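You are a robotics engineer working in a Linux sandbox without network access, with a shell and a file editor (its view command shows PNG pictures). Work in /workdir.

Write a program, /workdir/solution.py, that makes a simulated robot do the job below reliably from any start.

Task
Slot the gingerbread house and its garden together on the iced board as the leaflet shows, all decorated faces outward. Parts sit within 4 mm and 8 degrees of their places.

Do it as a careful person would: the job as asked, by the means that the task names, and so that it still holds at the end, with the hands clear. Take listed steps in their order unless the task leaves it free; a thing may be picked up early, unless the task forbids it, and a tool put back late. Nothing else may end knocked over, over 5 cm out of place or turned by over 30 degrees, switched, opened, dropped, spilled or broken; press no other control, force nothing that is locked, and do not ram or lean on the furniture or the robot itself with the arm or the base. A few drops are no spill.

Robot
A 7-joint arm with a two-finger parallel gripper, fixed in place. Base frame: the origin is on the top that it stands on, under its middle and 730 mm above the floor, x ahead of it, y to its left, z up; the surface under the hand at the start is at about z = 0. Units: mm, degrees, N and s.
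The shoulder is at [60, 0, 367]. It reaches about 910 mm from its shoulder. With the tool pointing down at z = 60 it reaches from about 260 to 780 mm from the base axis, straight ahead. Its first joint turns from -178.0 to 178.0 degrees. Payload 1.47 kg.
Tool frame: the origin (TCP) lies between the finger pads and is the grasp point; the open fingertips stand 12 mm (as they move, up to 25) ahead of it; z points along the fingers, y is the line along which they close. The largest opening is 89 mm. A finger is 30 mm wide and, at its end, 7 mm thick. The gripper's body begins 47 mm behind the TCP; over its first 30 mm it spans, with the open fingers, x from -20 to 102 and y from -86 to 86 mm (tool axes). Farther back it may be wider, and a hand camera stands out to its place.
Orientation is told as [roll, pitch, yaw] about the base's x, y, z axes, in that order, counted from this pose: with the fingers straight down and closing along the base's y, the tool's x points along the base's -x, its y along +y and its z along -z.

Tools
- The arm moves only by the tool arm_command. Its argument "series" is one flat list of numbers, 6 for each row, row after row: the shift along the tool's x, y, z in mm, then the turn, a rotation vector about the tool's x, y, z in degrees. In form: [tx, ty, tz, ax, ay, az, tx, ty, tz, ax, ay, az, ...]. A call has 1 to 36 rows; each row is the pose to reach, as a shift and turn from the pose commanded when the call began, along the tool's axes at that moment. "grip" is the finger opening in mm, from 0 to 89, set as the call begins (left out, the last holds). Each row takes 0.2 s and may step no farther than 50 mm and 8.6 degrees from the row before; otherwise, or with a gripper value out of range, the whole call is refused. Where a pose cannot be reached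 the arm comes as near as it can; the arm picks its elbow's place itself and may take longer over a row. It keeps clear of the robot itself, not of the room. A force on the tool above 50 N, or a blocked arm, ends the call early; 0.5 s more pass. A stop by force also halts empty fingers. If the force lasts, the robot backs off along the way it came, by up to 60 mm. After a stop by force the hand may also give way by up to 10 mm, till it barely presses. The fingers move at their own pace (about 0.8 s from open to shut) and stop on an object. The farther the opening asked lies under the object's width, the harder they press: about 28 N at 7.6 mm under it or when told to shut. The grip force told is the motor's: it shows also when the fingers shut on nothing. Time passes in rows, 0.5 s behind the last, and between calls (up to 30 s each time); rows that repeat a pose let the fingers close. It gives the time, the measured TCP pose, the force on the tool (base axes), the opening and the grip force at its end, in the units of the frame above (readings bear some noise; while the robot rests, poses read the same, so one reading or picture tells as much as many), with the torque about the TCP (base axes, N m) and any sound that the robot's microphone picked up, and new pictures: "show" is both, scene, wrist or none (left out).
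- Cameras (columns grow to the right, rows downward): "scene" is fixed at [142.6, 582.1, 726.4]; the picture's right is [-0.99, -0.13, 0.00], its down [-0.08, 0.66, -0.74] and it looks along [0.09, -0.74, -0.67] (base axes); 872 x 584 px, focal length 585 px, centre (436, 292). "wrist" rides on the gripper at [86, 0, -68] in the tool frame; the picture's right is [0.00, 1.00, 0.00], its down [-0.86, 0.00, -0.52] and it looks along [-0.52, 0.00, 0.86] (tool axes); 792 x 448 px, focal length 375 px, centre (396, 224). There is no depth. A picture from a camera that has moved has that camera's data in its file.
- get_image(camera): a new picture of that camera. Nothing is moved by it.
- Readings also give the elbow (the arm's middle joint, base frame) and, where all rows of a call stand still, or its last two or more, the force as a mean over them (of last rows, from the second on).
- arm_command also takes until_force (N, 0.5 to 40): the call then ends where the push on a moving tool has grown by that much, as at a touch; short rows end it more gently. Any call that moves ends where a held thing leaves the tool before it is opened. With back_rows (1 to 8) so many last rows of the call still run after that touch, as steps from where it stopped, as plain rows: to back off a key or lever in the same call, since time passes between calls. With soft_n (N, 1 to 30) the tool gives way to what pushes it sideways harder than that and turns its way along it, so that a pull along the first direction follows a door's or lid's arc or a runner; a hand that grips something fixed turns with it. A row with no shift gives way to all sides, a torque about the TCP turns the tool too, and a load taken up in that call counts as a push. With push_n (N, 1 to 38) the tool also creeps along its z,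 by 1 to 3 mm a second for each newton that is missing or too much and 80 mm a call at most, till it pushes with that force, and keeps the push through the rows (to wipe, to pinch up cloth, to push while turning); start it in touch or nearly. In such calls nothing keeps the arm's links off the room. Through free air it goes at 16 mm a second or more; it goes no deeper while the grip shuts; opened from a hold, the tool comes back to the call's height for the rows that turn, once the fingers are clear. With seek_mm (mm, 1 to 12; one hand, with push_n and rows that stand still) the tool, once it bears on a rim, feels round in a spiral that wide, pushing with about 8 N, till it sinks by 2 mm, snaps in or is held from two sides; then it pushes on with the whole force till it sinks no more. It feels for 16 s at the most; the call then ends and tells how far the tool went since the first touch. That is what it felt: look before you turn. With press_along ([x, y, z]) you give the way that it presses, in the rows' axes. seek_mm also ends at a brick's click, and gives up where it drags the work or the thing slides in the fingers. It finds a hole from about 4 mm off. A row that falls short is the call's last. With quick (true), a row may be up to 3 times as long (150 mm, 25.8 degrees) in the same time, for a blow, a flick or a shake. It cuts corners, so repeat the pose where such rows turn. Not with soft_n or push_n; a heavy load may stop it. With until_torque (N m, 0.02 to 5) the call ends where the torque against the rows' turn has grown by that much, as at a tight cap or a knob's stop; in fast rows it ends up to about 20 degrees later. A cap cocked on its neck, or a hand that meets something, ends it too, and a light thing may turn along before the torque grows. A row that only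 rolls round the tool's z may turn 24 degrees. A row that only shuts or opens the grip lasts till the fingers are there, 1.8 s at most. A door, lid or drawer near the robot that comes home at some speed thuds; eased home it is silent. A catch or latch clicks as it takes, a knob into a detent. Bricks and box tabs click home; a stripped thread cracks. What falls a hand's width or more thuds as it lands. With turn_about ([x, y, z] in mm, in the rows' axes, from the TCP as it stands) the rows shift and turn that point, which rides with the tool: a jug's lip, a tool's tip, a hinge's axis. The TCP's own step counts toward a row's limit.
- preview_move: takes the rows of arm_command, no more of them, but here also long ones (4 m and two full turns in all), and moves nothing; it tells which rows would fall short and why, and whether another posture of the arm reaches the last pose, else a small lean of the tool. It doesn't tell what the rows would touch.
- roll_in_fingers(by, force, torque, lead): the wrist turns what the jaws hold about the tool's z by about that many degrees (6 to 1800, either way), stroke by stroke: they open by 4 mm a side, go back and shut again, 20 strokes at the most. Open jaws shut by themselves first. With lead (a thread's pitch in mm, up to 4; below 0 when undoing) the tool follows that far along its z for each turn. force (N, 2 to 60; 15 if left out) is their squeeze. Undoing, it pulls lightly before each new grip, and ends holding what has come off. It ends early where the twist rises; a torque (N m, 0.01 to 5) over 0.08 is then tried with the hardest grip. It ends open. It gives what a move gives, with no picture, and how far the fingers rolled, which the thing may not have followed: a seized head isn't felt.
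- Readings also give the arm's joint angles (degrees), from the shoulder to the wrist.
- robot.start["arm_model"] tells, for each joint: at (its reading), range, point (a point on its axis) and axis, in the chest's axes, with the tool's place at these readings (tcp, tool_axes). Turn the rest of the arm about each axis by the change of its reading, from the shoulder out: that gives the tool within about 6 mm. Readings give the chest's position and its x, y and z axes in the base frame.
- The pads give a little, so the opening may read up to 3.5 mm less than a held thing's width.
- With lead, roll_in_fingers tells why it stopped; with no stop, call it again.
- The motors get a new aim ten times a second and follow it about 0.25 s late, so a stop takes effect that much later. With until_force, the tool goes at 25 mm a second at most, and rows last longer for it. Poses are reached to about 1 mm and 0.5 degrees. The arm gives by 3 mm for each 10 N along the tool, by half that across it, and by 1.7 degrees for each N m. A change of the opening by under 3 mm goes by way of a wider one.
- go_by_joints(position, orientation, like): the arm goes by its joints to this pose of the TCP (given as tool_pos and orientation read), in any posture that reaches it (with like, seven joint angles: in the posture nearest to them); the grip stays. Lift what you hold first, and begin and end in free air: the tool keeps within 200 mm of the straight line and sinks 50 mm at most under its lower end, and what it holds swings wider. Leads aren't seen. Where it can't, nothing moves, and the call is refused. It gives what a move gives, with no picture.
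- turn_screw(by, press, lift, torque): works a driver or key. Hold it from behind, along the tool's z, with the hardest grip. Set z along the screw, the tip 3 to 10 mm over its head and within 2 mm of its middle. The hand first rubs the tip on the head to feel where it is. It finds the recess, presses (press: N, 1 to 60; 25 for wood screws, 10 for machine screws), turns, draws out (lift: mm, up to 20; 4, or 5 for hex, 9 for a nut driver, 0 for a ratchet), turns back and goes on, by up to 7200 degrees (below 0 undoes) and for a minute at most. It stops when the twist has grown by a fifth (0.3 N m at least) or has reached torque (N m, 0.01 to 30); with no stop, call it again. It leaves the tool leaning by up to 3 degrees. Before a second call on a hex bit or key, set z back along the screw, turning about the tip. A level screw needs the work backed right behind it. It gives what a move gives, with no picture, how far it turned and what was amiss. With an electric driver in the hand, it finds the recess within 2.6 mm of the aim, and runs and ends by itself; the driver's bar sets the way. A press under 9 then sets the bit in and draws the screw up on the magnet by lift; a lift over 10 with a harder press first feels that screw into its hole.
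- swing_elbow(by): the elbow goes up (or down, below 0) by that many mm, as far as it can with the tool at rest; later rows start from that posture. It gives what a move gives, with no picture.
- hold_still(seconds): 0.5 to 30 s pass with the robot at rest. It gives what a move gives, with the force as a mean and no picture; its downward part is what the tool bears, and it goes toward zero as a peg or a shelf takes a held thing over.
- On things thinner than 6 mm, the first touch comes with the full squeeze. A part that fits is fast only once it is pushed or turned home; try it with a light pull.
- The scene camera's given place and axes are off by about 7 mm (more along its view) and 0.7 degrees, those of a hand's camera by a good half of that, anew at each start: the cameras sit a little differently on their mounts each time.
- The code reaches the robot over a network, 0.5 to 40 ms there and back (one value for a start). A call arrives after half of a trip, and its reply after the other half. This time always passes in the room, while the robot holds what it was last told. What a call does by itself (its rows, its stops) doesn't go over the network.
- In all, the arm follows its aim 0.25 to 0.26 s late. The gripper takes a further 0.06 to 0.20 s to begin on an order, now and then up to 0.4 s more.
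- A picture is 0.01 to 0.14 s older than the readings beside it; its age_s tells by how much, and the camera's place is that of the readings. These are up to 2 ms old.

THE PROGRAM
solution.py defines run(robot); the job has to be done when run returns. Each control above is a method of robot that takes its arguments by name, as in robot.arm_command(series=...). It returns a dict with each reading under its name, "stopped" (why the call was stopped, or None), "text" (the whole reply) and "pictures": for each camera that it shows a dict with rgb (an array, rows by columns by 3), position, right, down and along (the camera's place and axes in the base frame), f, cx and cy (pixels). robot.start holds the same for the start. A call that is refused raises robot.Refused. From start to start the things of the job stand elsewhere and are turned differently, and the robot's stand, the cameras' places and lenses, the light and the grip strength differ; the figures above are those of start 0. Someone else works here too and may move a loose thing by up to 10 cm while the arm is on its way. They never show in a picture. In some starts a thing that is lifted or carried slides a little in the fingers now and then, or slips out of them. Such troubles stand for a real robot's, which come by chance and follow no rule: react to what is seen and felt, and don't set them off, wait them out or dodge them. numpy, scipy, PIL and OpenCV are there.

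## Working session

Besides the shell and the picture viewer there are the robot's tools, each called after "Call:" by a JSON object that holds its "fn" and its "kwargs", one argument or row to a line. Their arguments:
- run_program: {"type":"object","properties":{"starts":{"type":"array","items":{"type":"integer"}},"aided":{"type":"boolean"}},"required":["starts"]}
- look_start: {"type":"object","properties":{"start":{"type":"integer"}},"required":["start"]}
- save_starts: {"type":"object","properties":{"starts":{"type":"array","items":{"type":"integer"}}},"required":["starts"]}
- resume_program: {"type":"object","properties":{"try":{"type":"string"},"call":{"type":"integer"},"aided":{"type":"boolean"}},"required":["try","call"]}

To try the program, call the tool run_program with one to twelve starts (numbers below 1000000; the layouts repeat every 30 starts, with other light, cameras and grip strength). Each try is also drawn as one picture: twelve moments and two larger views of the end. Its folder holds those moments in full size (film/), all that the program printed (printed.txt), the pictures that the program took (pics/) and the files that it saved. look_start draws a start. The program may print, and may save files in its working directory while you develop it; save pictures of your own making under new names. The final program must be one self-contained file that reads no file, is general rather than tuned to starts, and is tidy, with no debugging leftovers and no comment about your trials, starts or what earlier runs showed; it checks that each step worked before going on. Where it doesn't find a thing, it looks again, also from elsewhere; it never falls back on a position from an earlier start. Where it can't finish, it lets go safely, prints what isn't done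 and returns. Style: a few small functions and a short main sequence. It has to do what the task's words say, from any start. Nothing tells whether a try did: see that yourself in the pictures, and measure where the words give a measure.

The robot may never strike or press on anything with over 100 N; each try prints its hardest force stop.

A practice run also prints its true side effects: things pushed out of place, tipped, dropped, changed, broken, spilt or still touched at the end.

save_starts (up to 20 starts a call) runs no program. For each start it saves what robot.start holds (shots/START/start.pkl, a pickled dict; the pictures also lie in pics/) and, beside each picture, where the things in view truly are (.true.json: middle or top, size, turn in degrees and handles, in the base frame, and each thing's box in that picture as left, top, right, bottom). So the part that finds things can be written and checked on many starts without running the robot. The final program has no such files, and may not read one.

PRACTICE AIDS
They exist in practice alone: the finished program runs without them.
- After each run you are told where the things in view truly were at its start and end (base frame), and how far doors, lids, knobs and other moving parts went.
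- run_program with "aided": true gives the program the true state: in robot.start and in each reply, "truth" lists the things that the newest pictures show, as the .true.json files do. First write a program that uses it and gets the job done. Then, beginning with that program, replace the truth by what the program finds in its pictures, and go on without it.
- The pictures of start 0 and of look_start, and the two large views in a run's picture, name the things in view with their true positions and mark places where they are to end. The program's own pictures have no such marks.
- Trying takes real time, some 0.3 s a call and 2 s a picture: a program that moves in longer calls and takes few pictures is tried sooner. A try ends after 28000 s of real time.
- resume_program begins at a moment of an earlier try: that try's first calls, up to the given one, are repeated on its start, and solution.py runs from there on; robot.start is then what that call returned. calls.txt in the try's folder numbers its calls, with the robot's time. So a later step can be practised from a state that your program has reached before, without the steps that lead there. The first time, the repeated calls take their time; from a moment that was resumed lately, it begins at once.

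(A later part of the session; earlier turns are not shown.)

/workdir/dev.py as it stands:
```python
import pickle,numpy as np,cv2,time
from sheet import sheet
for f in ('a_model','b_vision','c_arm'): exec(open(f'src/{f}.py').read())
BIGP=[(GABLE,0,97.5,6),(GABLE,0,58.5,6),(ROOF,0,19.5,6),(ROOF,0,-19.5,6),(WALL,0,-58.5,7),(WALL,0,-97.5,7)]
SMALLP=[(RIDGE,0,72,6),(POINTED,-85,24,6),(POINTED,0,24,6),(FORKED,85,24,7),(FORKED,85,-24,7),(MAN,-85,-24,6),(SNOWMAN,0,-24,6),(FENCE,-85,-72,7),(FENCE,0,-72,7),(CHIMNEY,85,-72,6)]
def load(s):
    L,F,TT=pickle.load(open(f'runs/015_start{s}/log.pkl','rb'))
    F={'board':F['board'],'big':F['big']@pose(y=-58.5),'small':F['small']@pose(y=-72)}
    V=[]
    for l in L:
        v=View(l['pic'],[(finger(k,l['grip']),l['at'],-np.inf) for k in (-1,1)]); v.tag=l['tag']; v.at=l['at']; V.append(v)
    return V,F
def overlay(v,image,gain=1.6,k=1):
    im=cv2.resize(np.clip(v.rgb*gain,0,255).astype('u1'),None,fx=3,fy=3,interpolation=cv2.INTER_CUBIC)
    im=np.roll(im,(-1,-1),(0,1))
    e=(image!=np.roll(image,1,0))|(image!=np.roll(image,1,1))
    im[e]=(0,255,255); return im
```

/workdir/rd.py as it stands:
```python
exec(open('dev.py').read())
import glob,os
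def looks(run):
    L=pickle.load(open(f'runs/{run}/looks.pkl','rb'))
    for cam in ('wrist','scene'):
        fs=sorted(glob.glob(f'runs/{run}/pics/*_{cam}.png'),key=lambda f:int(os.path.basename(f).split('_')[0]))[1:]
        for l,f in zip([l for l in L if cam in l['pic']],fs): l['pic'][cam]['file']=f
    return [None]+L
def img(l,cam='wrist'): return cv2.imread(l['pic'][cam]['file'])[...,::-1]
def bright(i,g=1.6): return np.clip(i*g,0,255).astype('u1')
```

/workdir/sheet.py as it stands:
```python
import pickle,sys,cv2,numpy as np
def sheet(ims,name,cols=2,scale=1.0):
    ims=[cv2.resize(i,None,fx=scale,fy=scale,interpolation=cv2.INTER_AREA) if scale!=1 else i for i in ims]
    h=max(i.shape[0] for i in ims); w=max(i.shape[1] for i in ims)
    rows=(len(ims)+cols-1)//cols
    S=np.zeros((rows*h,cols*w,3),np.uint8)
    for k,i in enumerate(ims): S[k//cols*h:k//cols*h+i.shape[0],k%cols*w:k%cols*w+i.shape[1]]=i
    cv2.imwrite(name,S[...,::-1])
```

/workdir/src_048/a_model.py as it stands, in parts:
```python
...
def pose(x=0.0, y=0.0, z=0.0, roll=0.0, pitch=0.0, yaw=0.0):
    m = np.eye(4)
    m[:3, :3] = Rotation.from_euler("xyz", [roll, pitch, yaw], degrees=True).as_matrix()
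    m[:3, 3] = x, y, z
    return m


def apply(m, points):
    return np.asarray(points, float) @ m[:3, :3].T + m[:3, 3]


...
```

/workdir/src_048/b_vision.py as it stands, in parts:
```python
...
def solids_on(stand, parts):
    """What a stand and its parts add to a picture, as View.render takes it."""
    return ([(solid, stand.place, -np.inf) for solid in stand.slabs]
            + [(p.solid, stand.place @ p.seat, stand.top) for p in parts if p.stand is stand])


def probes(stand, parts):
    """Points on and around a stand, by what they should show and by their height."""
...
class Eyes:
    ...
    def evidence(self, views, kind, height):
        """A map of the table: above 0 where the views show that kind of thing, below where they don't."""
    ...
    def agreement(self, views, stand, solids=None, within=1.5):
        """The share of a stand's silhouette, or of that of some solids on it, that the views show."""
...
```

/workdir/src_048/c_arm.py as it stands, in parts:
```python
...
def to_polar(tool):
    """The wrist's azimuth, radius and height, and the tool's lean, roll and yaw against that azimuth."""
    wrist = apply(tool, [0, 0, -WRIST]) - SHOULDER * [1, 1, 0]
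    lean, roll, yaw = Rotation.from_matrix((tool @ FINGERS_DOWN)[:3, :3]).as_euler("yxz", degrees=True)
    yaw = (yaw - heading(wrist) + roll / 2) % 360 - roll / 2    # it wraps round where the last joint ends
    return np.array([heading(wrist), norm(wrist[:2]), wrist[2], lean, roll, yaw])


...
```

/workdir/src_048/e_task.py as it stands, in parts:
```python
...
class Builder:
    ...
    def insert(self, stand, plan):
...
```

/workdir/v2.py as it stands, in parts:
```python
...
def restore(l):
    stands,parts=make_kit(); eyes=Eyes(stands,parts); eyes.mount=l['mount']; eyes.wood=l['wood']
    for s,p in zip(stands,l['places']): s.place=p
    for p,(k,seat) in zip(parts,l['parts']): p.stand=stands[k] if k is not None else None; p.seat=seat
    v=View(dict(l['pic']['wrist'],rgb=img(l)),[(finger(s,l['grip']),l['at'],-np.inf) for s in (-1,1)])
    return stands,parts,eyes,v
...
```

```bash
cd /workdir && cat src/e_task.py | head -400
```

```text
# ---------------------------------------------------------------- the job

OFFSETS = np.mgrid[-6:6.1:0.3, -3:3.1:0.3].reshape(2, -1).T    # along and across a slot


def odds_around(offset):
    """How likely a slot that is expected at that offset is to be at each of the OFFSETS."""
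    return (1 + norm((OFFSETS - offset) / [3, 2.2], axis=1) ** 2) ** -3


def overview(stand, yaw=180):
    """A pose from which the wrist camera takes in a whole stand."""
    offset = stand.place[:2, 3] - SHOULDER[:2]
    lean = np.clip((norm(offset) - 400) / 12, 0, 25) if yaw == 180 else 10
    radius = norm(offset) + (38 - 9 * lean) * (yaw == 180)
    return from_polar(heading(offset), np.clip(radius, 225, 640), 540, lean, 0, yaw)


class Builder:
    def __init__(self, robot):
        self.arm = Arm(robot)
        self.stands, self.parts = make_kit()
        self.board = self.stands[0]
        self.eyes = Eyes(self.stands, self.parts)
        self.held, self.hold = None, None    # the part in the fingers and its pose in the tool frame
        self.way_back = None                 # the stand and the plan by which to put it back

    def survey(self):
        """Finds the board and the racks, and calibrates the wrist camera on them."""
        arm, views = self.arm, []
        arm.travel(from_polar(to_polar(arm.at)[0], RING, 647), 400)
        for azimuth in np.array([-66, -22, 22, 66]) * (1 if arm.at[1, 3] < 0 else -1):
            arm.swing_to([azimuth, 248, 647, 33, 0, 180])
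            views.append(arm.look())
        for stand in self.stands:
            self.eyes.search(views, stand)
        arm.grip(THICKNESS + SLACK)
        for stand in sorted(self.stands, key=lambda s: norm(s.place[:2, 3] - arm.at[:2, 3])):
            for yaw in (90, 180, 270) if stand is self.board else (180,):
                arm.travel(overview(stand, yaw))
                views.append(arm.look())
        self.eyes.fit(views, self.stands, (14, 7, 3, 2.5), calibrate=True)
        log("survey", to_twist(self.eyes.mount), [self.eyes.agreement(views[4:], s) for s in self.stands])

    def look(self):
        """A picture in which a held part does not count as scenery."""
        view = self.arm.look()
        if self.held:
            view.hidden.append((self.held.solid, self.arm.at @ self.hold, -np.inf))
        return view

    def find_again(self, stand, height=CRUISE):
        """Finds a stand near its last place, from up to three sides."""
        views, before = [], stand.place
        for yaw in (180, 90, 270):
            self.arm.travel(raised(overview(stand, yaw), height), height)
            views.append(self.look())
            self.eyes.search(views, stand)
            self.eyes.fit(views, [stand], (3, 2.5))
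            log("  find again", stand.name, self.eyes.agreement(views, stand), to_twist(inv(before) @ stand.place)[[0, 1, 5]])
            if self.eyes.agreement(views, stand) > 0.62:
                return
            stand.place = before
        raise Trouble(f"the {stand.name} is not to be found")

    def hover(self, stand, tool, height=CRUISE, step=BRISK):
        """Takes the tool to a pose on a stand, and gives the picture by which it has corrected the stand's place.

        Before it goes down, it looks whether the stand is still there.
        """
        arm = self.arm
        for share in (0.5, 0.35, 0.35):
            target, there = stand.place @ tool, True
            if apart(arm.at, target) > 20:
                if not arm.travel(raised(target, height), height, step):
                    raise Trouble(f"the arm did not get over the {stand.name}")
                view = self.look()
                log("  high", stand.name, self.eyes.covers(view, stand), self.eyes.agreement([view], stand, within=4))
                there = not self.eyes.covers(view, stand) or self.eyes.agreement([view], stand, within=4) > 0.25
            if there:
                if not arm.follow([target], step):
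                    raise Trouble(f"the arm did not get down to the {stand.name}")
                view = self.look()
                if not self.eyes.covers(view, stand) or self.eyes.correct(view, stand, share):
                    return view
            self.find_again(stand, height)
        raise Trouble(f"the {stand.name} is not seen from above")

    def stage(self, stand):
        """Waits between that stand and the board, in a posture from which both are easy to reach."""
        azimuth = np.mean([heading(s.place[:2, 3] - SHOULDER[:2]) for s in (stand, self.board)])
        self.arm.travel(from_polar(azimuth, RING, CRUISE + WRIST))

    def can_follow(self, plan, source, stand):
        """Whether the arm reaches all of a plan with a little to spare, also after a roof has drooped."""
        grasps = [plan.grasp] + [inv(drooped(inv(plan.grasp), 15))] * plan.hooked
        taking = [source @ p @ plan.grasp for p in (pose(z=100), pose(), *plan.way_out)]
        putting = [p @ grasp for grasp in grasps for p in plan.way_in] + list(plan.way_off)
        return (self.arm.reaches([pose(-3) @ stand.place @ plan.seat @ p for p in putting], plan.height)
                and self.arm.reaches([pose(-3) @ p for p in taking]))

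    def choose(self, thing, source, stand, plans):
        """The best of the plans by which the arm can move a part or a stand from source; or None."""
        others = [p for p in self.parts if p is not thing]
        for plan in ranked(plans, source, stand, others)[:40]:
            if (thing is stand or swings_clear(thing, plan, source, stand)) and self.can_follow(plan, source, stand):
                log(thing.name, "plan 0 lean", to_polar(plan.grasp)[3:5])
                return plan
        return None

    def pick(self, part, plan):
        arm, stand = self.arm, part.stand
        arm.grip(plan.opening)
        self.hover(stand, part.seat @ pose(z=100) @ plan.grasp)
        source = stand.place @ part.seat
        log("  there", part, source)
        target = source @ plan.grasp
        if not arm.straddle(target, plan.opening):
            raise Trouble(f"the fingers met something above the {part.name}")
        if not arm.pinch(THICKNESS, plan.force):
            raise Trouble(f"the fingers get no hold of the {part.name}")
        log("  grasp", to_twist(inv(target) @ arm.at), arm.reply["grip_force"])
        in_plane = to_twist(inv(arm.at) @ target) * [1, 0, 1, 0, 1, 0]
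        self.held, self.hold = part, from_twist(in_plane) @ inv(plan.grasp)
        self.way_back = stand, undoing(plan, part.seat)
        part.stand = None
        if plan.hooked:
            shifts = np.arange(-3.5, 3.5, 0.1) * np.sign(plan.grasp[0, 3])
            self.hold = self.eyes.roof_hold(arm.look(), arm.at, [self.hold @ pose(shift) for shift in shifts])
            log("  shift", part, arm.at @ self.hold)
        arm.follow([source @ p @ inv(self.hold) for p in plan.way_out], 5)

    def still_holds(self):
        """Whether a part is in the fingers; one that has left them is next looked for where it came from."""
        if self.held and self.arm.squeeze() < 1:
            self.held.stand, self.held = self.way_back[0], None
        return bool(self.held)

    def feel_in(self, tools, across):
        """Slides the held part home along these poses of the tool, or comes back to the first.

        The pinch is too light to force a chamfer, so where the part catches, it backs off and tries again
        at the likeliest offset, along the two axes given, that is left.
        """
        arm, tools = self.arm, spaced(tools, 0.7)
        first = deepest = caught = 0
        odds = odds_around([0, 0])
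        while caught < 25:
            offset = OFFSETS[odds.argmax()]
            path = [shifted(tool, across @ offset) for tool in tools]
            arm.follow([path[first]], 5, until_force=3)
            arm.follow(path[first + 1:], until_force=2)
            reached = arm.nearest(path)
            tried = (apply(arm.at, [0, 0, 60]) - apply(tools[reached], [0, 0, 60])) @ across
            log("  feel", tried, reached, len(path))
            if reached >= len(path) - 5:
                return True
            if reached > deepest + 5:
                deepest, odds, caught = reached, odds_around(offset), 0
            odds *= 1 - 0.55 * np.exp(-norm(OFFSETS - tried, axis=1) ** 2)
            first, caught = max(reached - 5, 0), caught + 1
            arm.follow([path[first]])
        arm.follow(path[first::-1])
        return False

    def hook(self, tools):
        """Gets a roof's far hole over its tab. A roof that rests on top of the tab prises at the fingers."""
        arm = self.arm
        arm.follow(tools[:1], 5, until_force=3)
        free = arm.squeeze(3)
        caught = arm.follow(tools[1:], 1.2, until_force=3) and arm.squeeze(3) < free + 0.8
        log("  hook", caught, free, arm.reply["grip_force"])
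        return caught

    def try_seat(self, stand, plan, along):
        """One go at seating the held part, so far along its slot, begun with a look from above."""
        arm, part, seat = self.arm, self.held, plan.seat @ pose(along)
        view = self.hover(stand, seat @ plan.way_in[0] @ inv(self.hold), plan.height, plan.step)
        log("  held", part, arm.at @ self.hold, arm.reply["grip_force"])
        if not self.still_holds():
            raise Trouble(f"the {part.name} slipped out of the fingers")
        if plan.hooked:
            self.hold = self.eyes.roof_hold(view, arm.at, [drooped(self.hold, a) for a in np.arange(25, -25, -0.1)])
            log("  droop", part, arm.at @ self.hold, to_twist(self.hold @ plan.grasp)[4])
        # A roof is aimed a little high: its far corner meets the ridge, which guides it down to its place.
        place, hold = stand.place @ seat, drooped(self.hold, 2.2 * plan.hooked)
        tools = [place @ p @ inv(hold) for p in plan.way_in]
        if plan.hooked:
            seated = self.hook(tools[1:4]) and self.feel_in(tools[4:], place[:3, [2, 0]])
        else:
            seated = self.feel_in(tools[1:], place[:3, :2])
        if not seated:
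            way = spaced(tools, 4)
            arm.follow(way[arm.nearest(way)::-1])
        return seated

    def insert(self, stand, plan):
        arm, part = self.arm, self.held
        alongs = (0, 1.6, -1.6, 0, 3, -3) if plan.hooked else (0, 0, 4, -4, 0)
        if not any(self.try_seat(stand, plan, along) for along in alongs):
            raise Trouble(f"the {part.name} does not go in")
        arm.grip(THICKNESS + SLACK - 2)
        part.stand, part.seat, self.held = stand, plan.seat, None
        arm.follow([stand.place @ plan.seat @ p for p in plan.way_off], 5, until_force=4)
        arm.rise(40, 10)
        arm.rise(60)
        self.confirm(part)

    def confirm(self, part):
        """Checks that a part is seen where it was put, if need be from elsewhere too."""
        for yaw in (None, 180, 90, 270):
            if yaw:
                self.arm.travel(overview(part.stand, yaw) @ pose(60))
                self.arm.grip(70)
            view = self.look()
            log("  placed", part, part.stand.place @ part.seat, self.eyes.shows(view, part))
            if self.eyes.shows(view, part):
                return
        part.stand = None
        raise Failure(f"the {part.name} is not seen where it was put")

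    def nudge(self, stand, x, distance):
        """Slides a stand away from the arm, by about that distance at that x."""
        arm = self.arm
        self.stage(stand)
        plan = self.choose(stand, stand.place, stand, nudge_plans(stand, x, distance))
        if not plan or stand.slid + plan.seat[1, 3] > 45:
            raise Trouble(f"the {stand.name} is too near the arm, and cannot be slid back")
        arm.grip(plan.opening)
        self.hover(stand, pose(z=100) @ plan.grasp)
        before, along_finger = stand.place, [pose(0, -0.18 * z, z) for z in (13, 0)]
        if self.feel_in([stand.place @ p @ plan.grasp for p in along_finger], stand.place[:3, :2]):
            grasp = inv(stand.place) @ arm.aim
            arm.follow([stand.place @ plan.seat @ pose(y=2) @ grasp], 2, until_force=20)
            log("  pushed", distance, arm.reply["contact_force"], arm.reply["grip_width"], arm.reply["grip_force"])
            stand.place = arm.at @ inv(grasp) @ pose(y=-2)
            arm.follow([stand.place @ p @ grasp for p in along_finger[::-1]], 2)
        arm.rise(80)
        self.find_again(stand)
        stand.slid += (inv(before) @ stand.place)[1, 3]

    def make_room(self, parts):
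        """Slides the board back till the hand fits between the arm's plinth and these parts' places."""
        for _ in range(6):
            lack, x = max((crowding(part, self.board.place @ part.goal), part.goal[0, 3]) for part in parts)
            log("room", lack, x)
            if lack < 1:
                return
            self.nudge(self.board, x, lack + 7)
        raise Trouble("the board stays too near the arm")

    def roof_plan(self, roof):
        """A plan for a roof, which is first stood the other way round in its rack where the arm needs that."""
        rack = roof.stand
        seats = [roof.seat] + [pose(0, y, 6, yaw=yaw) for y in (19.5, roof.seat[1, 3]) for yaw in (180, 0)]
        self.stage(rack)
        for end in (1, -1):    # the end toward the board first: nothing unknown stands there
            options = [(seat, hooking_plan(roof, end * round(seat[0, 0]))) for seat in seats]
            for seat, plan in sorted(options, key=lambda option: awkward(option[1], self.board)):
                if not self.choose(roof, rack.place @ seat, self.board, [plan]):
                    continue
                if seat is roof.seat:
                    return plan
                detour = self.choose(roof, rack.place @ roof.seat, rack, upright_plans(roof, [seat], 12))
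                if detour:
                    self.pick(roof, detour)
                    self.insert(rack, detour)
                    return plan
        raise Trouble(f"the arm does not reach the {roof.name} and its place")

    def upright_plan(self, part):
        """A plan for any other part, whose rack is first slid back where the arm needs that."""
        rack, seats = part.stand, [part.goal] + [part.goal @ HALF_TURN] * part.two_faced
        for _ in range(4):
            self.stage(rack)
            source = rack.place @ part.seat
            plan = self.choose(part, source, self.board, upright_plans(part, seats, part.travel))
            if plan:
                return plan
            self.nudge(rack, part.seat[0, 3], max(crowding(part, source), 8) + 4)
        raise Trouble(f"the arm does not reach the {part.name} and its place")

    def fit_in(self, part):
        plan = self.roof_plan(part) if part.outline is ROOF else self.upright_plan(part)
        self.pick(part, plan)
        self.insert(self.board, plan)

    def let_go(self):
        """Frees the hand: a held part goes back into its rack, or failing that is set down where it touches."""
        arm = self.arm
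        if self.still_holds():
            with suppress(Trouble):
                return self.insert(*self.way_back)
        part, self.held = self.held, None
        if part:
            arm.follow([shifted(arm.aim, [0, 0, FINGERTIP + 25 - arm.aim[2, 3]])], 2, until_force=2.5)
        arm.grip(max(THICKNESS + SLACK, min(arm.reply["grip_width"], 89)))
        arm.rise(80, 10)
        if part:
            raise Failure(f"the {part.name} has had to be set down")

    def persist(self, step, *arguments):
        """Does a step; where it goes wrong, frees the hand and does it again."""
        for _ in range(2):
            try:
                return step(*arguments)
            except Trouble as trouble:
                print(f"Trying again: {trouble}")
                self.let_go()
        return step(*arguments)


def run(robot):
    builder = Builder(robot)
    house, garden, front = builder.parts[:8], builder.parts[8:], builder.parts[12:]
    try:
        builder.survey()
        for part in house:
            builder.persist(builder.fit_in, part)
        builder.persist(builder.make_room, front)
        for part in garden:
            builder.persist(builder.fit_in, part)
        builder.find_again(builder.board)
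    except Failure as failure:
        print(f"Not finished: {failure}.")
        with suppress(Failure):
            builder.let_go()
    for part in builder.parts:
        if part.stand is not builder.board:
            print(f"Not done: the {part.name}")
```

```bash
cd /workdir && cat v2.py && cat v1.py | head -60 && ls runs | tail -40 && head -5 runs/048_start264/log.txt && nproc
```

```text
import sys
exec(open('rd.py').read())
def restore(l):
    stands,parts=make_kit(); eyes=Eyes(stands,parts); eyes.mount=l['mount']; eyes.wood=l['wood']
    for s,p in zip(stands,l['places']): s.place=p
    for p,(k,seat) in zip(parts,l['parts']): p.stand=stands[k] if k is not None else None; p.seat=seat
    v=View(dict(l['pic']['wrist'],rgb=img(l)),[(finger(s,l['grip']),l['at'],-np.inf) for s in (-1,1)])
    return stands,parts,eyes,v
def over(l,k=2):
    stands,parts,eyes,v=restore(l); im=cv2.resize(bright(img(l),1.3),None,fx=k,fy=k)
    for p in parts:
        if p.stand and p.stand.place is not None:
            for q in v.project(p.solid.points,p.stand.place@p.seat,eyes.mount): 
                if abs(q).max()<3000: cv2.circle(im,tuple(np.int32((q+.5)*k)),1,(0,255,255),-1)
    for s in stands:
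        if s.place is not None:
            for q in v.project(s.slabs[-1].points,s.place,eyes.mount):
                if abs(q).max()<3000: cv2.circle(im,tuple(np.int32((q+.5)*k)),1,(255,0,255),-1)
    return im
if __name__=='__main__':
    L=looks(sys.argv[1]); idx=[int(a) for a in sys.argv[2].split(',')]
    sheet([over(L[i]) for i in idx],'v/a.png',cols=2,scale=float(sys.argv[3]) if len(sys.argv)>3 else .5)
import sys
exec(open('rd.py').read())
L=looks(sys.argv[1]); idx=[int(a) for a in sys.argv[2].split(',')]
sheet([bright(img(L[i]),1.3) for i in idx],'v/a.png',cols=2,scale=float(sys.argv[3]) if len(sys.argv)>3 else 1)
043_start0
044_start0
045_start218
045_start220
045_start222
045_start223
045_start227
045_start229
045_start232
045_start233
045_start234
045_start235
045_start237
045_start238
046_start1
046_start14
046_start17
046_start20
046_start218
046_start234
046_start6
046_start64
046_start7
046_start85
047_start1
047_start14
047_start218
047_start229
047_start234
047_start6
048_start1
048_start14
048_start218
048_start234
048_start240
048_start248
048_start249
048_start261
048_start264
048_start266
  14.0 c10 #3   REFUSED go_by_joints it found no way there; nothing moved
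  53.7 c41 #9 survey [-2.29 2.41 -9.98 0.13 0.10 -0.33] [0.91 0.61 0.89]
  55.8 c44 #9 left wall plan 0 lean [-5.00 0.00]
  64.0 c49 #10   high large rack True 0.76
  66.0 c51 #11   sight large rack 0.68 [-0.31 -0.93 -0.06]
2
```

```bash
cd /workdir && grep -h survey runs/04*/log.txt | cut -c1-140 | tail -50; grep -E 'SHORT|REFUSED|HEARD' runs/048_start14/log.txt | cut -c1-200 | head -30
```

```text
  51.7 c40 #9 survey [4.82 2.02 3.21 0.34 -0.43 0.18] [0.90 0.88 0.92]
  51.7 c40 #9 survey [2.60 2.34 -5.43 0.53 0.04 -0.35] [0.94 0.85 0.90]
  52.9 c40 #9 survey [-2.33 0.06 -1.06 0.25 -0.05 -0.28] [0.92 0.86 0.93]
  53.5 c42 #9 survey [0.30 -1.44 -1.01 0.11 -0.06 0.25] [0.90 0.88 0.91]
  53.5 c40 #9 survey [0.42 -0.50 -10.41 0.13 0.10 0.54] [0.89 0.89 0.94]
  55.3 c42 #9 survey [2.84 -0.05 0.86 0.37 -0.06 -0.37] [0.95 0.91 0.93]
  54.9 c41 #9 survey [1.48 2.89 -0.79 -0.10 0.25 0.03] [0.94 0.91 0.91]
  51.2 c42 #9 survey [-1.63 1.80 0.91 0.17 0.23 -0.35] [0.95 0.85 0.92]
  53.4 c42 #9 survey [0.25 -1.96 5.23 0.11 0.27 -0.16] [0.92 0.85 0.93]
  53.1 c40 #9 survey [-5.16 5.00 -3.05 0.13 0.16 0.01] [0.93 0.88 0.92]
  51.6 c42 #9 survey [-0.14 1.96 -4.72 0.28 -0.31 -0.08] [0.92 0.86 0.92]
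  57.2 c42 #9 survey [0.02 4.73 -5.17 0.68 -0.22 -0.20] [0.91 0.88 0.92]
  55.7 c41 #9 survey [1.18 2.83 -0.77 -0.11 0.27 0.02] [0.94 0.92 0.90]
  55.1 c40 #9 survey [0.88 1.44 -1.42 -0.28 -0.17 -0.29] [0.94 0.86 0.87]
  52.3 c42 #9 survey [-1.48 1.47 0.85 0.15 0.21 -0.34] [0.95 0.85 0.91]
  58.7 c41 #9 survey [-2.35 2.21 -0.35 0.36 0.15 -0.22] [0.95 0.88 0.91]
  55.8 c42 #9 survey [-0.06 -2.12 5.19 0.10 0.29 -0.14] [0.92 0.85 0.93]
  58.4 c42 #9 survey [-5.84 -0.55 6.21 0.16 0.03 0.02] [0.92 0.88 0.93]
  54.5 c40 #9 survey [0.69 -3.63 8.69 0.31 0.09 -0.07] [0.89 0.87 0.87]
  57.0 c40 #9 survey [-2.08 3.10 -0.53 0.00 -0.33 0.26] [0.90 0.87 0.91]
  56.7 c42 #9 survey [-0.07 4.10 -5.29 0.61 -0.20 -0.20] [0.93 0.90 0.93]
  50.9 c40 #9 survey [-1.64 0.74 -1.51 0.29 0.04 0.08] [0.92 0.83 0.92]
  54.0 c40 #9 survey [0.04 -4.54 -3.06 0.08 0.04 -0.22] [0.84 0.88 0.92]
  53.0 c40 #9 survey [1.64 0.25 -2.54 0.10 0.09 -0.26] [0.92 0.74 0.88]
  56.8 c44 #9 survey [-0.43 0.53 1.77 0.21 -0.07 -0.46] [0.87 0.85 0.93]
  57.7 c46 #9 survey [2.11 -1.71 4.37 0.09 -0.17 0.25] [0.89 0.90 0.91]
  56.2 c43 #9 survey [2.88 1.85 4.51 -0.01 0.33 0.17] [0.91 0.87 0.94]
  60.3 c46 #9 survey [1.18 -3.00 -1.59 0.65 -0.02 0.16] [0.91 0.88 0.89]
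  60.8 c45 #9 survey [1.09 3.24 -0.83 -0.05 0.30 0.02] [0.94 0.90 0.91]
  65.4 c46 #9 survey [-0.34 4.39 -5.26 0.64 -0.17 -0.20] [0.92 0.88 0.92]
  59.6 c46 #9 survey [1.97 0.31 0.46 -0.14 -0.74 -0.11] [0.95 0.91 0.91]
  59.6 c46 #9 survey [-1.60 3.09 -3.62 -0.40 -0.02 -0.33] [0.92 0.88 0.90]
  60.7 c46 #9 survey [-0.19 0.53 0.81 -0.10 -0.23 0.06] [0.90 0.92 0.89]
  57.1 c44 #9 survey [-1.49 5.69 1.07 0.16 0.12 0.09] [0.91 0.85 0.88]
  55.2 c44 #9 survey [-0.25 0.59 1.81 0.21 -0.12 -0.51] [0.90 0.84 0.94]
  57.1 c46 #9 survey [2.00 -1.61 4.41 0.09 -0.18 0.23] [0.89 0.91 0.92]
  61.2 c45 #9 survey [1.05 3.24 -0.75 -0.05 0.28 -0.01] [0.94 0.91 0.92]
  59.5 c46 #9 survey [-5.82 -0.57 6.09 0.16 0.03 0.04] [0.94 0.88 0.93]
  59.0 c46 #9 survey [0.15 4.69 -5.29 0.66 -0.23 -0.20] [0.92 0.88 0.93]
  59.9 c46 #9 survey [1.92 -0.12 0.36 -0.18 -0.74 -0.09] [0.95 0.91 0.90]
  50.8 c40 #9 survey [-0.25 0.88 1.74 0.25 -0.08 -0.45] [0.88 0.85 0.92]
  53.3 c42 #9 survey [1.99 -1.20 4.48 0.13 -0.17 0.23] [0.89 0.91 0.91]
  54.9 c41 #9 survey [1.14 2.96 -0.90 -0.09 0.28 0.01] [0.94 0.92 0.90]
  56.3 c42 #9 survey [-0.06 4.57 -5.28 0.67 -0.20 -0.19] [0.92 0.90 0.93]
  50.9 c40 #9 survey [0.97 -2.55 7.39 -0.09 -0.30 -0.06] [0.94 0.87 0.91]
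  52.2 c41 #9 survey [-2.10 5.25 -0.36 -0.37 0.02 -0.02] [0.94 0.89 0.94]
  54.4 c41 #9 survey [2.23 4.46 2.78 -0.02 -0.19 -0.20] [0.86 0.91 0.92]
  54.7 c42 #9 survey [-2.53 4.45 -5.72 0.16 0.25 0.15] [0.97 0.94 0.93]
  53.7 c41 #9 survey [-2.29 2.41 -9.98 0.13 0.10 -0.33] [0.91 0.61 0.89]
  57.3 c42 #9 survey [-2.08 2.38 0.28 0.04 -0.60 0.25] [0.96 0.92 0.85]
  12.2 c10 #3   REFUSED go_by_joints it found no way there; nothing moved
1682.7 c1331 #113   SHORT arm_command [37.90 -32.00 17.80 181.00 27.80 29.10 -68.60] arm can: row 2 (row 2: the arm would meet the robot's body; short by 4.0 mm and 0.0 degrees) joints allow a turn ab
1684.4 c1332 #113   SHORT arm_command [37.90 -32.10 17.80 181.00 27.80 29.10 -68.60] arm can: row 1 (row 1: the arm would meet the robot's body; short by 41.0 mm and 0.0 degrees) joints allow a turn a
1685.1 c1333 #113   SHORT arm_command [37.90 -32.10 17.80 181.00 27.80 29.10 -68.60] arm can: row 1 (row 1: the arm would meet the robot's body; short by 40.0 mm and 0.0 degrees) joints allow a turn a
1685.8 c1334 #113   SHORT arm_command [37.90 -32.10 17.80 181.00 27.80 29.10 -68.60] arm can: row 1 (row 1: the arm would meet the robot's body; short by 5.0 mm and 0.0 degrees) joints allow a turn ab
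1686.6 c1335 #113   SHORT arm_command [37.90 -32.10 17.80 181.00 27.80 29.10 -68.60] arm can: row 1 (row 1: the arm would meet the robot's body; short by 43.0 mm and 0.0 degrees) joints allow a turn a
1687.3 c1336 #113   SHORT arm_command [37.90 -32.10 17.80 181.00 27.80 29.10 -68.60] arm can: row 1 (row 1: the arm would meet the robot's body; short by 41.0 mm and 0.0 degrees) joints allow a turn a
1688.0 c1337 #113   SHORT arm_command [37.90 -32.10 17.80 181.00 27.80 29.10 -68.60] arm can: row 1 (row 1: the arm would meet the robot's body; short by 4.0 mm and 0.0 degrees) joints allow a turn ab
1688.7 c1338 #113   SHORT arm_command [37.90 -32.10 17.80 181.00 27.80 29.10 -68.60] arm can: row 1 (row 1: the arm would meet the robot's body; short by 41.0 mm and 0.0 degrees) joints allow a turn a
1689.5 c1339 #113   SHORT arm_command [37.90 -32.10 17.80 181.00 27.80 29.10 -68.60] arm can: row 1 (row 1: the arm would meet the robot's body; short by 40.0 mm and 0.0 degrees) joints allow a turn a
1690.2 c1340 #113   SHORT arm_command [37.90 -32.10 17.80 181.00 27.80 29.10 -68.60] arm can: row 1 (row 1: the arm would meet the robot's body; short by 4.0 mm and 0.0 degrees) joints allow a turn ab
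1690.9 c1341 #113   SHORT arm_command [37.90 -32.10 17.80 181.00 27.80 29.10 -68.60] arm can: row 1 (row 1: the arm would meet the robot's body; short by 43.0 mm and 0.0 degrees) joints allow a turn a
1691.6 c1342 #113   SHORT arm_command [37.90 -32.10 17.80 181.00 27.80 29.10 -68.60] arm can: row 1 (row 1: the arm would meet the robot's body; short by 39.0 mm and 0.0 degrees) joints allow a turn a
1692.3 c1343 #113   SHORT arm_command [37.90 -32.10 17.80 181.00 27.80 29.10 -68.60] arm can: row 1 (row 1: the arm would meet the robot's body; short by 5.0 mm and 0.0 degrees) joints allow a turn ab
1693.1 c1344 #113   SHORT arm_command [37.90 -32.10 17.80 181.00 27.80 29.10 -68.60] arm can: row 1 (row 1: the arm would meet the robot's body; short by 42.0 mm and 0.0 degrees) joints allow a turn a
1693.8 c1345 #113   SHORT arm_command [37.90 -32.10 17.80 181.00 27.80 29.10 -68.60] arm can: row 1 (row 1: the arm would meet the robot's body; short by 41.0 mm and 0.0 degrees) joints allow a turn a
1694.5 c1346 #113   SHORT arm_command [37.90 -32.10 17.80 181.00 27.80 29.10 -68.60] arm can: row 1 (row 1: the arm would meet the robot's body; short by 5.0 mm and 0.0 degrees) joints allow a turn ab
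1695.2 c1347 #113   SHORT arm_command [37.90 -32.10 17.80 181.00 27.80 29.10 -68.60] arm can: row 1 (row 1: the arm would meet the robot's body; short by 41.0 mm and 0.0 degrees) joints allow a turn a
1696.0 c1348 #113   SHORT arm_command [37.90 -32.10 17.80 181.00 27.80 29.10 -68.60] arm can: row 1 (row 1: the arm would meet the robot's body; short by 41.0 mm and 0.0 degrees) joints allow a turn a
1696.7 c1349 #113   SHORT arm_command [37.90 -32.10 17.80 181.00 27.80 29.10 -68.60] arm can: row 1 (row 1: the arm would meet the robot's body; short by 5.0 mm and 0.0 degrees) joints allow a turn ab
1697.4 c1350 #113   SHORT arm_command [37.90 -32.10 17.80 181.00 27.80 29.10 -68.60] arm can: row 1 (row 1: the arm would meet the robot's body; short by 42.0 mm and 0.0 degrees) joints allow a turn a
1698.1 c1351 #113   SHORT arm_command [37.90 -32.10 17.80 181.00 27.80 29.10 -68.60] arm can: row 1 (row 1: the arm would meet the robot's body; short by 41.0 mm and 0.0 degrees) joints allow a turn a
1698.8 c1352 #113   SHORT arm_command [37.90 -32.10 17.80 181.00 27.80 29.10 -68.60] arm can: row 1 (row 1: the arm would meet the robot's body; short by 4.0 mm and 0.0 degrees) joints allow a turn ab
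1699.6 c1353 #113   SHORT arm_command [37.90 -32.10 17.80 181.00 27.80 29.10 -68.60] arm can: row 1 (row 1: the arm would meet the robot's body; short by 43.0 mm and 0.0 degrees) joints allow a turn a
1700.3 c1354 #113   SHORT arm_command [37.90 -32.10 17.80 181.00 27.80 29.10 -68.60] arm can: row 1 (row 1: the arm would meet the robot's body; short by 40.0 mm and 0.0 degrees) joints allow a turn a
```

```bash
cd /workdir && grep -n '' runs/048_start14/log.txt | awk -F: '{print}' | sed -n '/c1300/,$p' | grep -v SHORT | cut -c1-170 | head -70; cat runs/048_start14/printed.txt | head; cat rd.py
```

```text
cpu 13 clock 1746.0 last: 1746.0 c1389 #115   find again board 0.83 [-0.51 -0.36 0.15]
exec(open('dev.py').read())
import glob,os
def looks(run):
    L=pickle.load(open(f'runs/{run}/looks.pkl','rb'))
    for cam in ('wrist','scene'):
        fs=sorted(glob.glob(f'runs/{run}/pics/*_{cam}.png'),key=lambda f:int(os.path.basename(f).split('_')[0]))[1:]
        for l,f in zip([l for l in L if cam in l['pic']],fs): l['pic'][cam]['file']=f
    return [None]+L
def img(l,cam='wrist'): return cv2.imread(l['pic'][cam]['file'])[...,::-1]
def bright(i,g=1.6): return np.clip(i*g,0,255).astype('u1')
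```

```bash
cd /workdir && python3 v2.py 048_start264 1,2,4,5,6,7,8,9 0.4 2>&1 | tail -3
```

```text
(no output)
```

View /workdir/v/a.png

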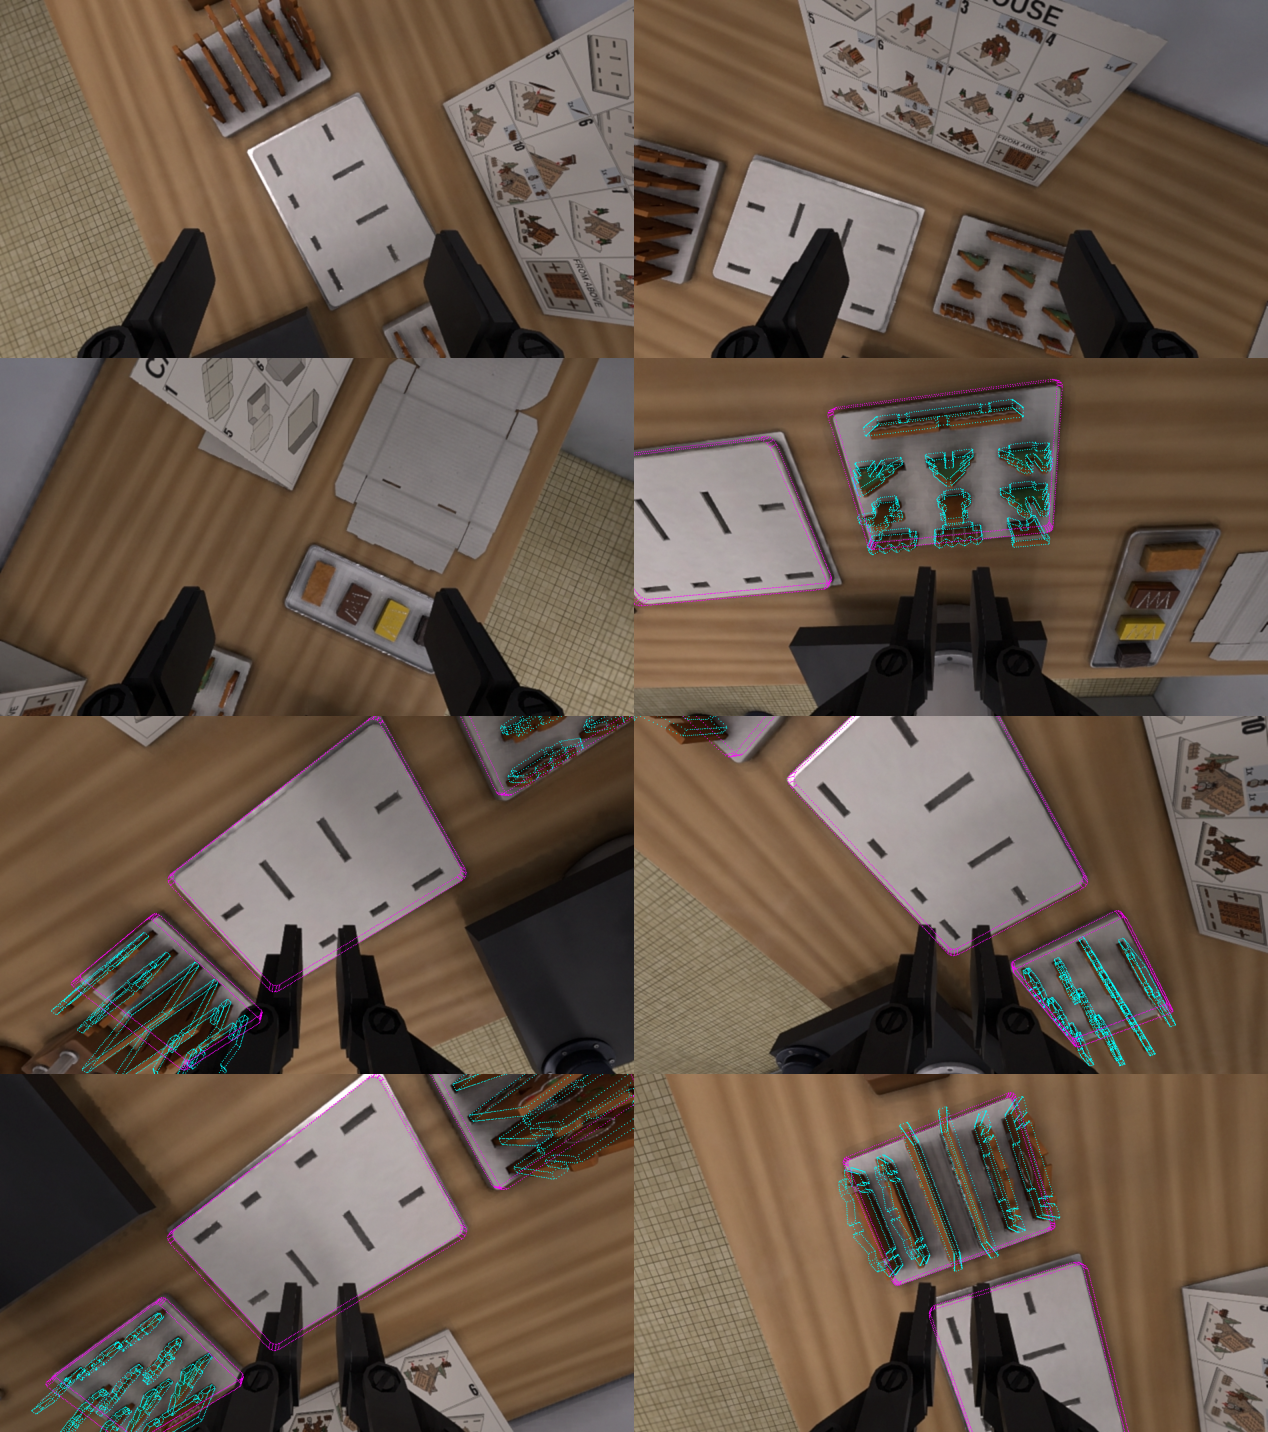

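```bash
cd /workdir && sed -n '/snowman plan/,$p' runs/048_start14/log.txt | cut -c1-210 | awk '/SHORT/{n++; if(n>3) next} {print}' | head -60; grep -c SHORT runs/048_start14/log.txt
```

```text
1616.2 c1268 #109 snowman plan 0 lean [5.00 0.00]
1623.2 c1273 #110   high small rack True 1.00
1625.1 c1275 #111   sight small rack 1.00 [0.31 0.56 0.00]
1625.1 c1275 #111   there -
1630.5 c1278 #111   pinch 9.3/0.1 9.7/0.1 9.1/0.1 8.4/0.1 7.9/2.2 7.9/2.0 7.9/0.5 8.1/1.8 8.2/0.2 8.1/0.0 8.0/2.7 8.0/0.4 8.0/2.1 8.2/0.5 7.9/2.0 7.7/0.2 8.0/1.4 8.0/0.1 8.1/1.4 7.9/0.5 8.2/0.1 7.9/3.1
1671.8 c1321 #111   grasp [0.11 0.23 0.22 0.10 0.20 -0.05] 3.10
1680.5 c1327 #112   high board True 0.96
1682.7 c1329 #113   sight board 0.73 [-1.27 0.48 -0.15]
1682.7 c1329 #113   held - 3.60
1682.7 c1331 #113   SHORT arm_command [37.90 -32.00 17.80 181.00 27.80 29.10 -68.60] arm can: row 2 (row 2: the arm would meet the robot's body; short by 4.0 mm and 0.0 degrees) joints allow a turn about the to
1684.4 c1332 #113   SHORT arm_command [37.90 -32.10 17.80 181.00 27.80 29.10 -68.60] arm can: row 1 (row 1: the arm would meet the robot's body; short by 41.0 mm and 0.0 degrees) joints allow a turn about the t
1685.1 c1332 #113   feel [0.87 0.29] 0 23
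1685.1 c1333 #113   SHORT arm_command [37.90 -32.10 17.80 181.00 27.80 29.10 -68.60] arm can: row 1 (row 1: the arm would meet the robot's body; short by 40.0 mm and 0.0 degrees) joints allow a turn about the t
1687.3 c1335 #113   feel [0.87 0.29] 0 23
1689.5 c1338 #113   feel [0.87 0.29] 0 23
1691.6 c1341 #113   feel [0.87 0.29] 0 23
1693.8 c1344 #113   feel [0.87 0.29] 0 23
1696.0 c1347 #113   feel [0.87 0.29] 0 23
1698.1 c1350 #113   feel [0.87 0.29] 0 23
1700.3 c1353 #113   feel [0.87 0.29] 0 23
1705.7 c1356 #113   feel [-2.32 2.03] 6 23
1709.9 c1359 #113   feel [-0.88 -0.03] 11 23
1709.9 c1360 #113   STOP stopped in row 1: the arm was blocked (hand on something outside); the commanded [-0.40 0.40 -0.50]
1710.5 c1361 #113   STOP stopped in row 1: the arm was blocked (hand on something outside); the commanded [0.30 0.40 0.20]
1711.3 c1362 #113   STOP stopped in row 2: the arm was blocked (hand on something outside); the commanded [-0.20 -0.10 -0.20]
1712.1 c1362 #113   feel [-1.05 0.19] 10 23
1713.7 c1365 #113   STOP stopped in row 8: the arm was blocked (hand on something outside); the commanded [-0.30 0.70 0.80]
1715.7 c1365 #113   feel [0.94 -0.08] 10 23
1718.7 c1368 #113   feel [-2.81 0.38] 7 23
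1720.1 c1371 #113   STOP stopped in row 2: the arm was blocked (hand on something outside); the commanded [-0.30 -0.20 -0.50]
1720.9 c1371 #113   feel [-1.62 -0.58] 2 23
1725.4 c1374 #113   feel [-0.34 1.37] 10 23
1728.7 c1377 #113   feel [0.43 -0.81] 10 23
1734.4 c1380 #113   feel [1.42 -0.69] 22 23
1739.8 c1384 #114   placed - True
1746.0 c1389 #115   find again board 0.83 [-0.51 -0.36 0.15]
24
```

```bash
cd /workdir && cat dev.py | head -30; cat > t70.py <<'E'
exec(open('v2.py').read().split("if __name__")[0])
import glob
rows=[]
for d in sorted(glob.glob('runs/04[0-8]_*/looks.pkl')):
    r=d.split('/')[1]
    L=pickle.load(open(d,'rb'))
    for i,l in enumerate(L):
        f=to_polar(l['at'])
        if l['q'][3]>168: rows.append((l['q'][3],r,i+1,np.round(f).astype(int).tolist(),np.round(l['q']).astype(int).tolist()))
for x in sorted(rows,reverse=True)[:25]: print(x)
E
python3 t70.py
```

```text
import pickle,numpy as np,cv2,time
from sheet import sheet
for f in ('a_model','b_vision','c_arm'): exec(open(f'src/{f}.py').read())
BIGP=[(GABLE,0,97.5,6),(GABLE,0,58.5,6),(ROOF,0,19.5,6),(ROOF,0,-19.5,6),(WALL,0,-58.5,7),(WALL,0,-97.5,7)]
SMALLP=[(RIDGE,0,72,6),(POINTED,-85,24,6),(POINTED,0,24,6),(FORKED,85,24,7),(FORKED,85,-24,7),(MAN,-85,-24,6),(SNOWMAN,0,-24,6),(FENCE,-85,-72,7),(FENCE,0,-72,7),(CHIMNEY,85,-72,6)]
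def load(s):
    L,F,TT=pickle.load(open(f'runs/015_start{s}/log.pkl','rb'))
    F={'board':F['board'],'big':F['big']@pose(y=-58.5),'small':F['small']@pose(y=-72)}
    V=[]
    for l in L:
        v=View(l['pic'],[(finger(k,l['grip']),l['at'],-np.inf) for k in (-1,1)]); v.tag=l['tag']; v.at=l['at']; V.append(v)
    return V,F
def overlay(v,image,gain=1.6,k=1):
    im=cv2.resize(np.clip(v.rgb*gain,0,255).astype('u1'),None,fx=3,fy=3,interpolation=cv2.INTER_CUBIC)
    im=np.roll(im,(-1,-1),(0,1))
    e=(image!=np.roll(image,1,0))|(image!=np.roll(image,1,1))
    im[e]=(0,255,255); return im
(181.3, '045_start235', 110, [37, 181, 385, -15, 0, 233], [70, -61, -55, 181, -61, 75, -17])
(181.2, '045_start222', 98, [-51, 195, 401, 15, 0, 301], [-56, -45, 13, 181, 29, 54, -136])
(181.2, '040_start215', 108, [40, 193, 389, -10, 0, 230], [61, -46, -38, 181, -44, 54, -24])
(181.1, '045_start232', 114, [-39, 180, 430, 5, 0, 136], [-14, -64, -41, 181, -47, 61, 72])
(181.1, '045_start222', 112, [46, 205, 393, 5, 0, 228], [43, -33, 11, 181, 19, 29, -59])
(181.1, '045_start222', 100, [5, 185, 383, 25, 0, 65], [26, -50, -37, 181, -56, 69, 146])
(181.1, '040_start211', 116, [39, 184, 391, -10, 0, 231], [70, -58, -53, 181, -57, 67, -17])
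(181.0, '048_start14', 113, [45, 203, 393, 5, 0, 232], [38, -34, 18, 181, 27, 31, -68])
(181.0, '040_start211', 114, [-55, 194, 428, -10, 0, 328], [-48, -47, -16, 181, -27, 39, -133])
(180.6, '045_start232', 103, [-36, 179, 384, 25, 0, 306], [9, -90, -85, 181, -60, 85, -81])
(180.6, '045_start232', 102, [-37, 182, 344, 25, 0, 307], [12, -74, -96, 181, -70, 71, -86])
(180.5, '040_start228', 116, [42, 201, 357, 30, 0, 42], [35, -31, 1, 180, -26, 55, 152])
(180.4, '040_start230', 115, [48, 210, 401, 5, 0, 230], [50, -34, 0, 180, 7, 30, -53])
(180.0, '045_start235', 97, [48, 213, 366, -10, 0, 223], [44, -25, -1, 180, -14, 33, -35])
(179.6, '040_start214', 113, [50, 214, 395, -5, 0, 48], [50, -30, 4, 180, 12, 27, 125])
(179.4, '040_start228', 121, [-56, 211, 380, -20, 0, 140], [-47, -34, -8, 179, 12, 50, 34])
(179.2, '048_start261', 105, [37, 194, 315, 45, 0, 50], [30, -19, -2, 179, -46, 58, 160])
(179.1, '045_start237', 104, [45, 209, 368, -25, 0, 224], [42, -31, -2, 179, -26, 52, -30])
(179.1, '040_start211', 111, [-48, 217, 361, 15, 0, 318], [-37, -24, -8, 179, 13, 36, -146])
(179.0, '045_start235', 108, [-77, 192, 424, -15, 0, 355], [-50, -50, -46, 179, -57, 38, -141])
(179.0, '040_start213', 100, [-50, 215, 353, 20, 0, 317], [-40, -23, -5, 179, 21, 39, -149])
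(178.7, '047_start1', 13, [35, 175, 383, 33, 0, 233], [88, -63, -92, 179, -90, 30, -2])
(178.6, '048_start248', 98, [-28, 213, 400, 15, 0, 311], [-23, -38, -1, 179, 15, 49, -138])
(178.6, '040_start216', 99, [52, 220, 367, 10, 0, 46], [44, -23, 6, 179, -10, 31, 140])
(178.5, '046_start1', 13, [35, 174, 380, 33, 0, 232], [89, -67, -94, 178, -94, 34, 0])
```

```bash
cd /workdir && for f in runs/04[0-8]_*/log.txt; do n=$(grep -cE 'SHORT|STOP' $f); [ $n -gt 0 ] && echo $f $n $(grep -E 'SHORT|STOP' $f | head -1 | cut -c1-170); done; grep -n -E '^13(59|6[0-5])' runs/048_start14/calls.txt | cut -c1-400
```

```text
runs/040_start218/log.txt 20 718.0 c575 #44 SHORT arm_command [43.80 84.30 -7.60 24.90 11.00 133.40 -124.10] as far as the arm can: row 7 (row 7: the arm is stretched; short by 6.0 mm and 0.0 deg
runs/040_start234/log.txt 18 634.0 c484 #43 SHORT arm_command [44.50 83.80 -11.20 26.20 13.80 131.80 -124.10] as far as the arm can: row 4 (row 4: the arm is stretched; short by 4.0 mm and 0.0 de
runs/045_start218/log.txt 4 672.3 c543 #37 SHORT arm_command [77.80 56.80 -28.70 20.00 12.10 132.20 -25.60] s far as the arm can: row 10 (row 10: the arm is stretched; short by 7.0 mm and 0.0 deg
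runs/045_start222/log.txt 8 1230.6 c918 #98 SHORT arm_command [-55.60 -44.40 13.30 181.30 28.90 53.10 -136.50] arm can: row 1 (row 1: the arm would meet the robot's body; short by 30.0 mm and 0.0
runs/045_start229/log.txt 1 1341.9 c1022 #94 SHORT arm_command [12.10 -74.90 -109.50 175.80 -98.00 71.70 -81.00] m can: row 14 (row 14: the arm would meet the robot's body; short by 4.0 mm and 0.0
runs/045_start234/log.txt 3 732.6 c589 #42 SHORT arm_command [45.80 75.60 -29.90 -4.20 1.30 168.60 -133.10] n: row 6 (row 6: joint 4 at its end (1 is at the shoulder); short by 13.0 mm and 0.0 de
runs/045_start235/log.txt 1 744.4 c551 #69 STOP stopped in row 5: the held thing left the tool; the commanded pose is now the me [0.00 0.10 0.30]
runs/046_start1/log.txt 1 757.2 c743 #13 STOP stopped in row 1: the held thing left the tool; the commanded pose is now the me [0.30 1.00 -0.10]
runs/046_start14/log.txt 2 73.9 c61 #11 STOP stopped in row 1: the held thing left the tool; the commanded pose is now the me [-0.20 0.50 -0.20]
runs/046_start17/log.txt 1 864.4 c850 #13 STOP stopped in row 1: the held thing left the tool; the commanded pose is now the me [0.00 -0.30 0.10]
runs/046_start218/log.txt 1 890.0 c864 #13 STOP stopped in row 1: the held thing left the tool; the commanded pose is now the me [0.10 0.30 -0.40]
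runs/046_start6/log.txt 1 76.7 c61 #11 STOP stopped in row 1: the held thing left the tool; the commanded pose is now the me [-0.40 -0.50 0.20]
runs/046_start7/log.txt 2 223.2 c210 #11 STOP stopped in row 1: the held thing left the tool; the commanded pose is now the me [-0.80 1.10 -1.40]
runs/048_start14/log.txt 29 1682.7 c1331 #113 SHORT arm_command [37.90 -32.00 17.80 181.00 27.80 29.10 -68.60] arm can: row 2 (row 2: the arm would meet the robot's body; short by 4.0 mm and 0.0 d
runs/048_start218/log.txt 1 989.3 c800 #53 SHORT arm_command [79.20 55.30 -30.10 23.10 12.50 130.60 -25.70] s far as the arm can: row 10 (row 10: the arm is stretched; short by 5.0 mm and 0.0 deg
1359:1359 1709.9 s arm_command
1360:1360 1710.5 s arm_command
1361:1361 1711.3 s arm_command
1362:1362 1712.1 s arm_command
1363:1363 1712.8 s arm_command
1364:1364 1713.7 s arm_command
1365:1365 1715.7 s arm_command
```

```bash
cd /workdir && ls runs/048_start14/ runs/048_start14/film | head -40; python3 v1.py 048_start14 113,114 0.8
```

```text
runs/048_start14/:
calls.txt
film
film.png
log.txt
looks.pkl
pics
printed.txt
solution.py
states.pkl

runs/048_start14/film:
00_0s.png
01_50s.png
02_98s.png
03_159s.png
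04_246s.png
05_382s.png
06_626s.png
07_776s.png
08_954s.png
09_1175s.png
10_1445s.png
11_1746s.png
```

```bash
cd /workdir && cat > t71.py <<'E'
exec(open('v2.py').read().split("if __name__")[0])
import glob,sys
HALF_TURN=pose(yaw=180)
seen=set()
for d in sorted(glob.glob(sys.argv[1]),reverse=True):
    r=d.split('/')[1]; s=r.split('start')[1]
    if s in seen: continue
    seen.add(s)
    try: L=looks(r)
    except Exception as e: continue
    if len(L)<11: continue
    views=[restore(L[i])[3] for i in range(1,10)]
    stands,parts,eyes,_=restore(L[10])
    out=[]
    for st in stands:
        p0=st.place; res=[]
        pts=probes(st,parts)
        maps={k:eyes.evidence(views[4:],*k) for k in pts}
        for p in (p0,p0@HALF_TURN):
            st.place=p
            sc=0
            for key,g in pts.items():
                c=np.round((apply(p,np.insert(g,2,0,axis=1))[:,:2]-eyes.GRID[0,0])/5).astype(int)
                cnt=sum(len(o) for (k,_),o in pts.items() if k==key[0])
                sc+=maps[key][c[:,0],c[:,1]].sum()/cnt
            sol=solids_on(st,parts)[len(st.slabs):]
            res.append('%.2f/%.2f/%.2f'%(sc,eyes.agreement(views[4:],st),eyes.agreement(views[4:],st,sol) if sol else 0))
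        st.place=p0; out.append(' v '.join(res))
    print(r[4:].ljust(9),' | '.join(out),flush=True)
E
time python3 t71.py 'runs/04[0-8]_*/looks.pkl'
```

```text
start266  2.96/0.96/0.00 v 0.97/0.96/0.00 | 2.50/0.92/0.93 v 2.32/0.71/0.63 | 2.48/0.85/0.89 v 2.11/0.52/0.29
start264  2.94/0.91/0.00 v 1.00/0.91/0.00 | 2.15/0.61/0.54 v 2.53/0.88/0.90 | 2.30/0.89/0.88 v 1.89/0.50/0.29
start261  2.84/0.97/0.00 v 0.91/0.97/0.00 | 2.35/0.94/0.96 v 2.00/0.77/0.74 | 2.36/0.93/0.91 v 1.92/0.60/0.42Traceback (most recent call last):
  File "/workdir/t71.py", line 25, in <module>
    sc+=maps[key][c[:,0],c[:,1]].sum()/cnt
        ~~~~~~~~~^^^^^^^^^^^^^^^
IndexError: index 202 is out of bounds for axis 0 with size 200

real	0m3.359s
user	0m3.275s
sys	0m0.223s
```

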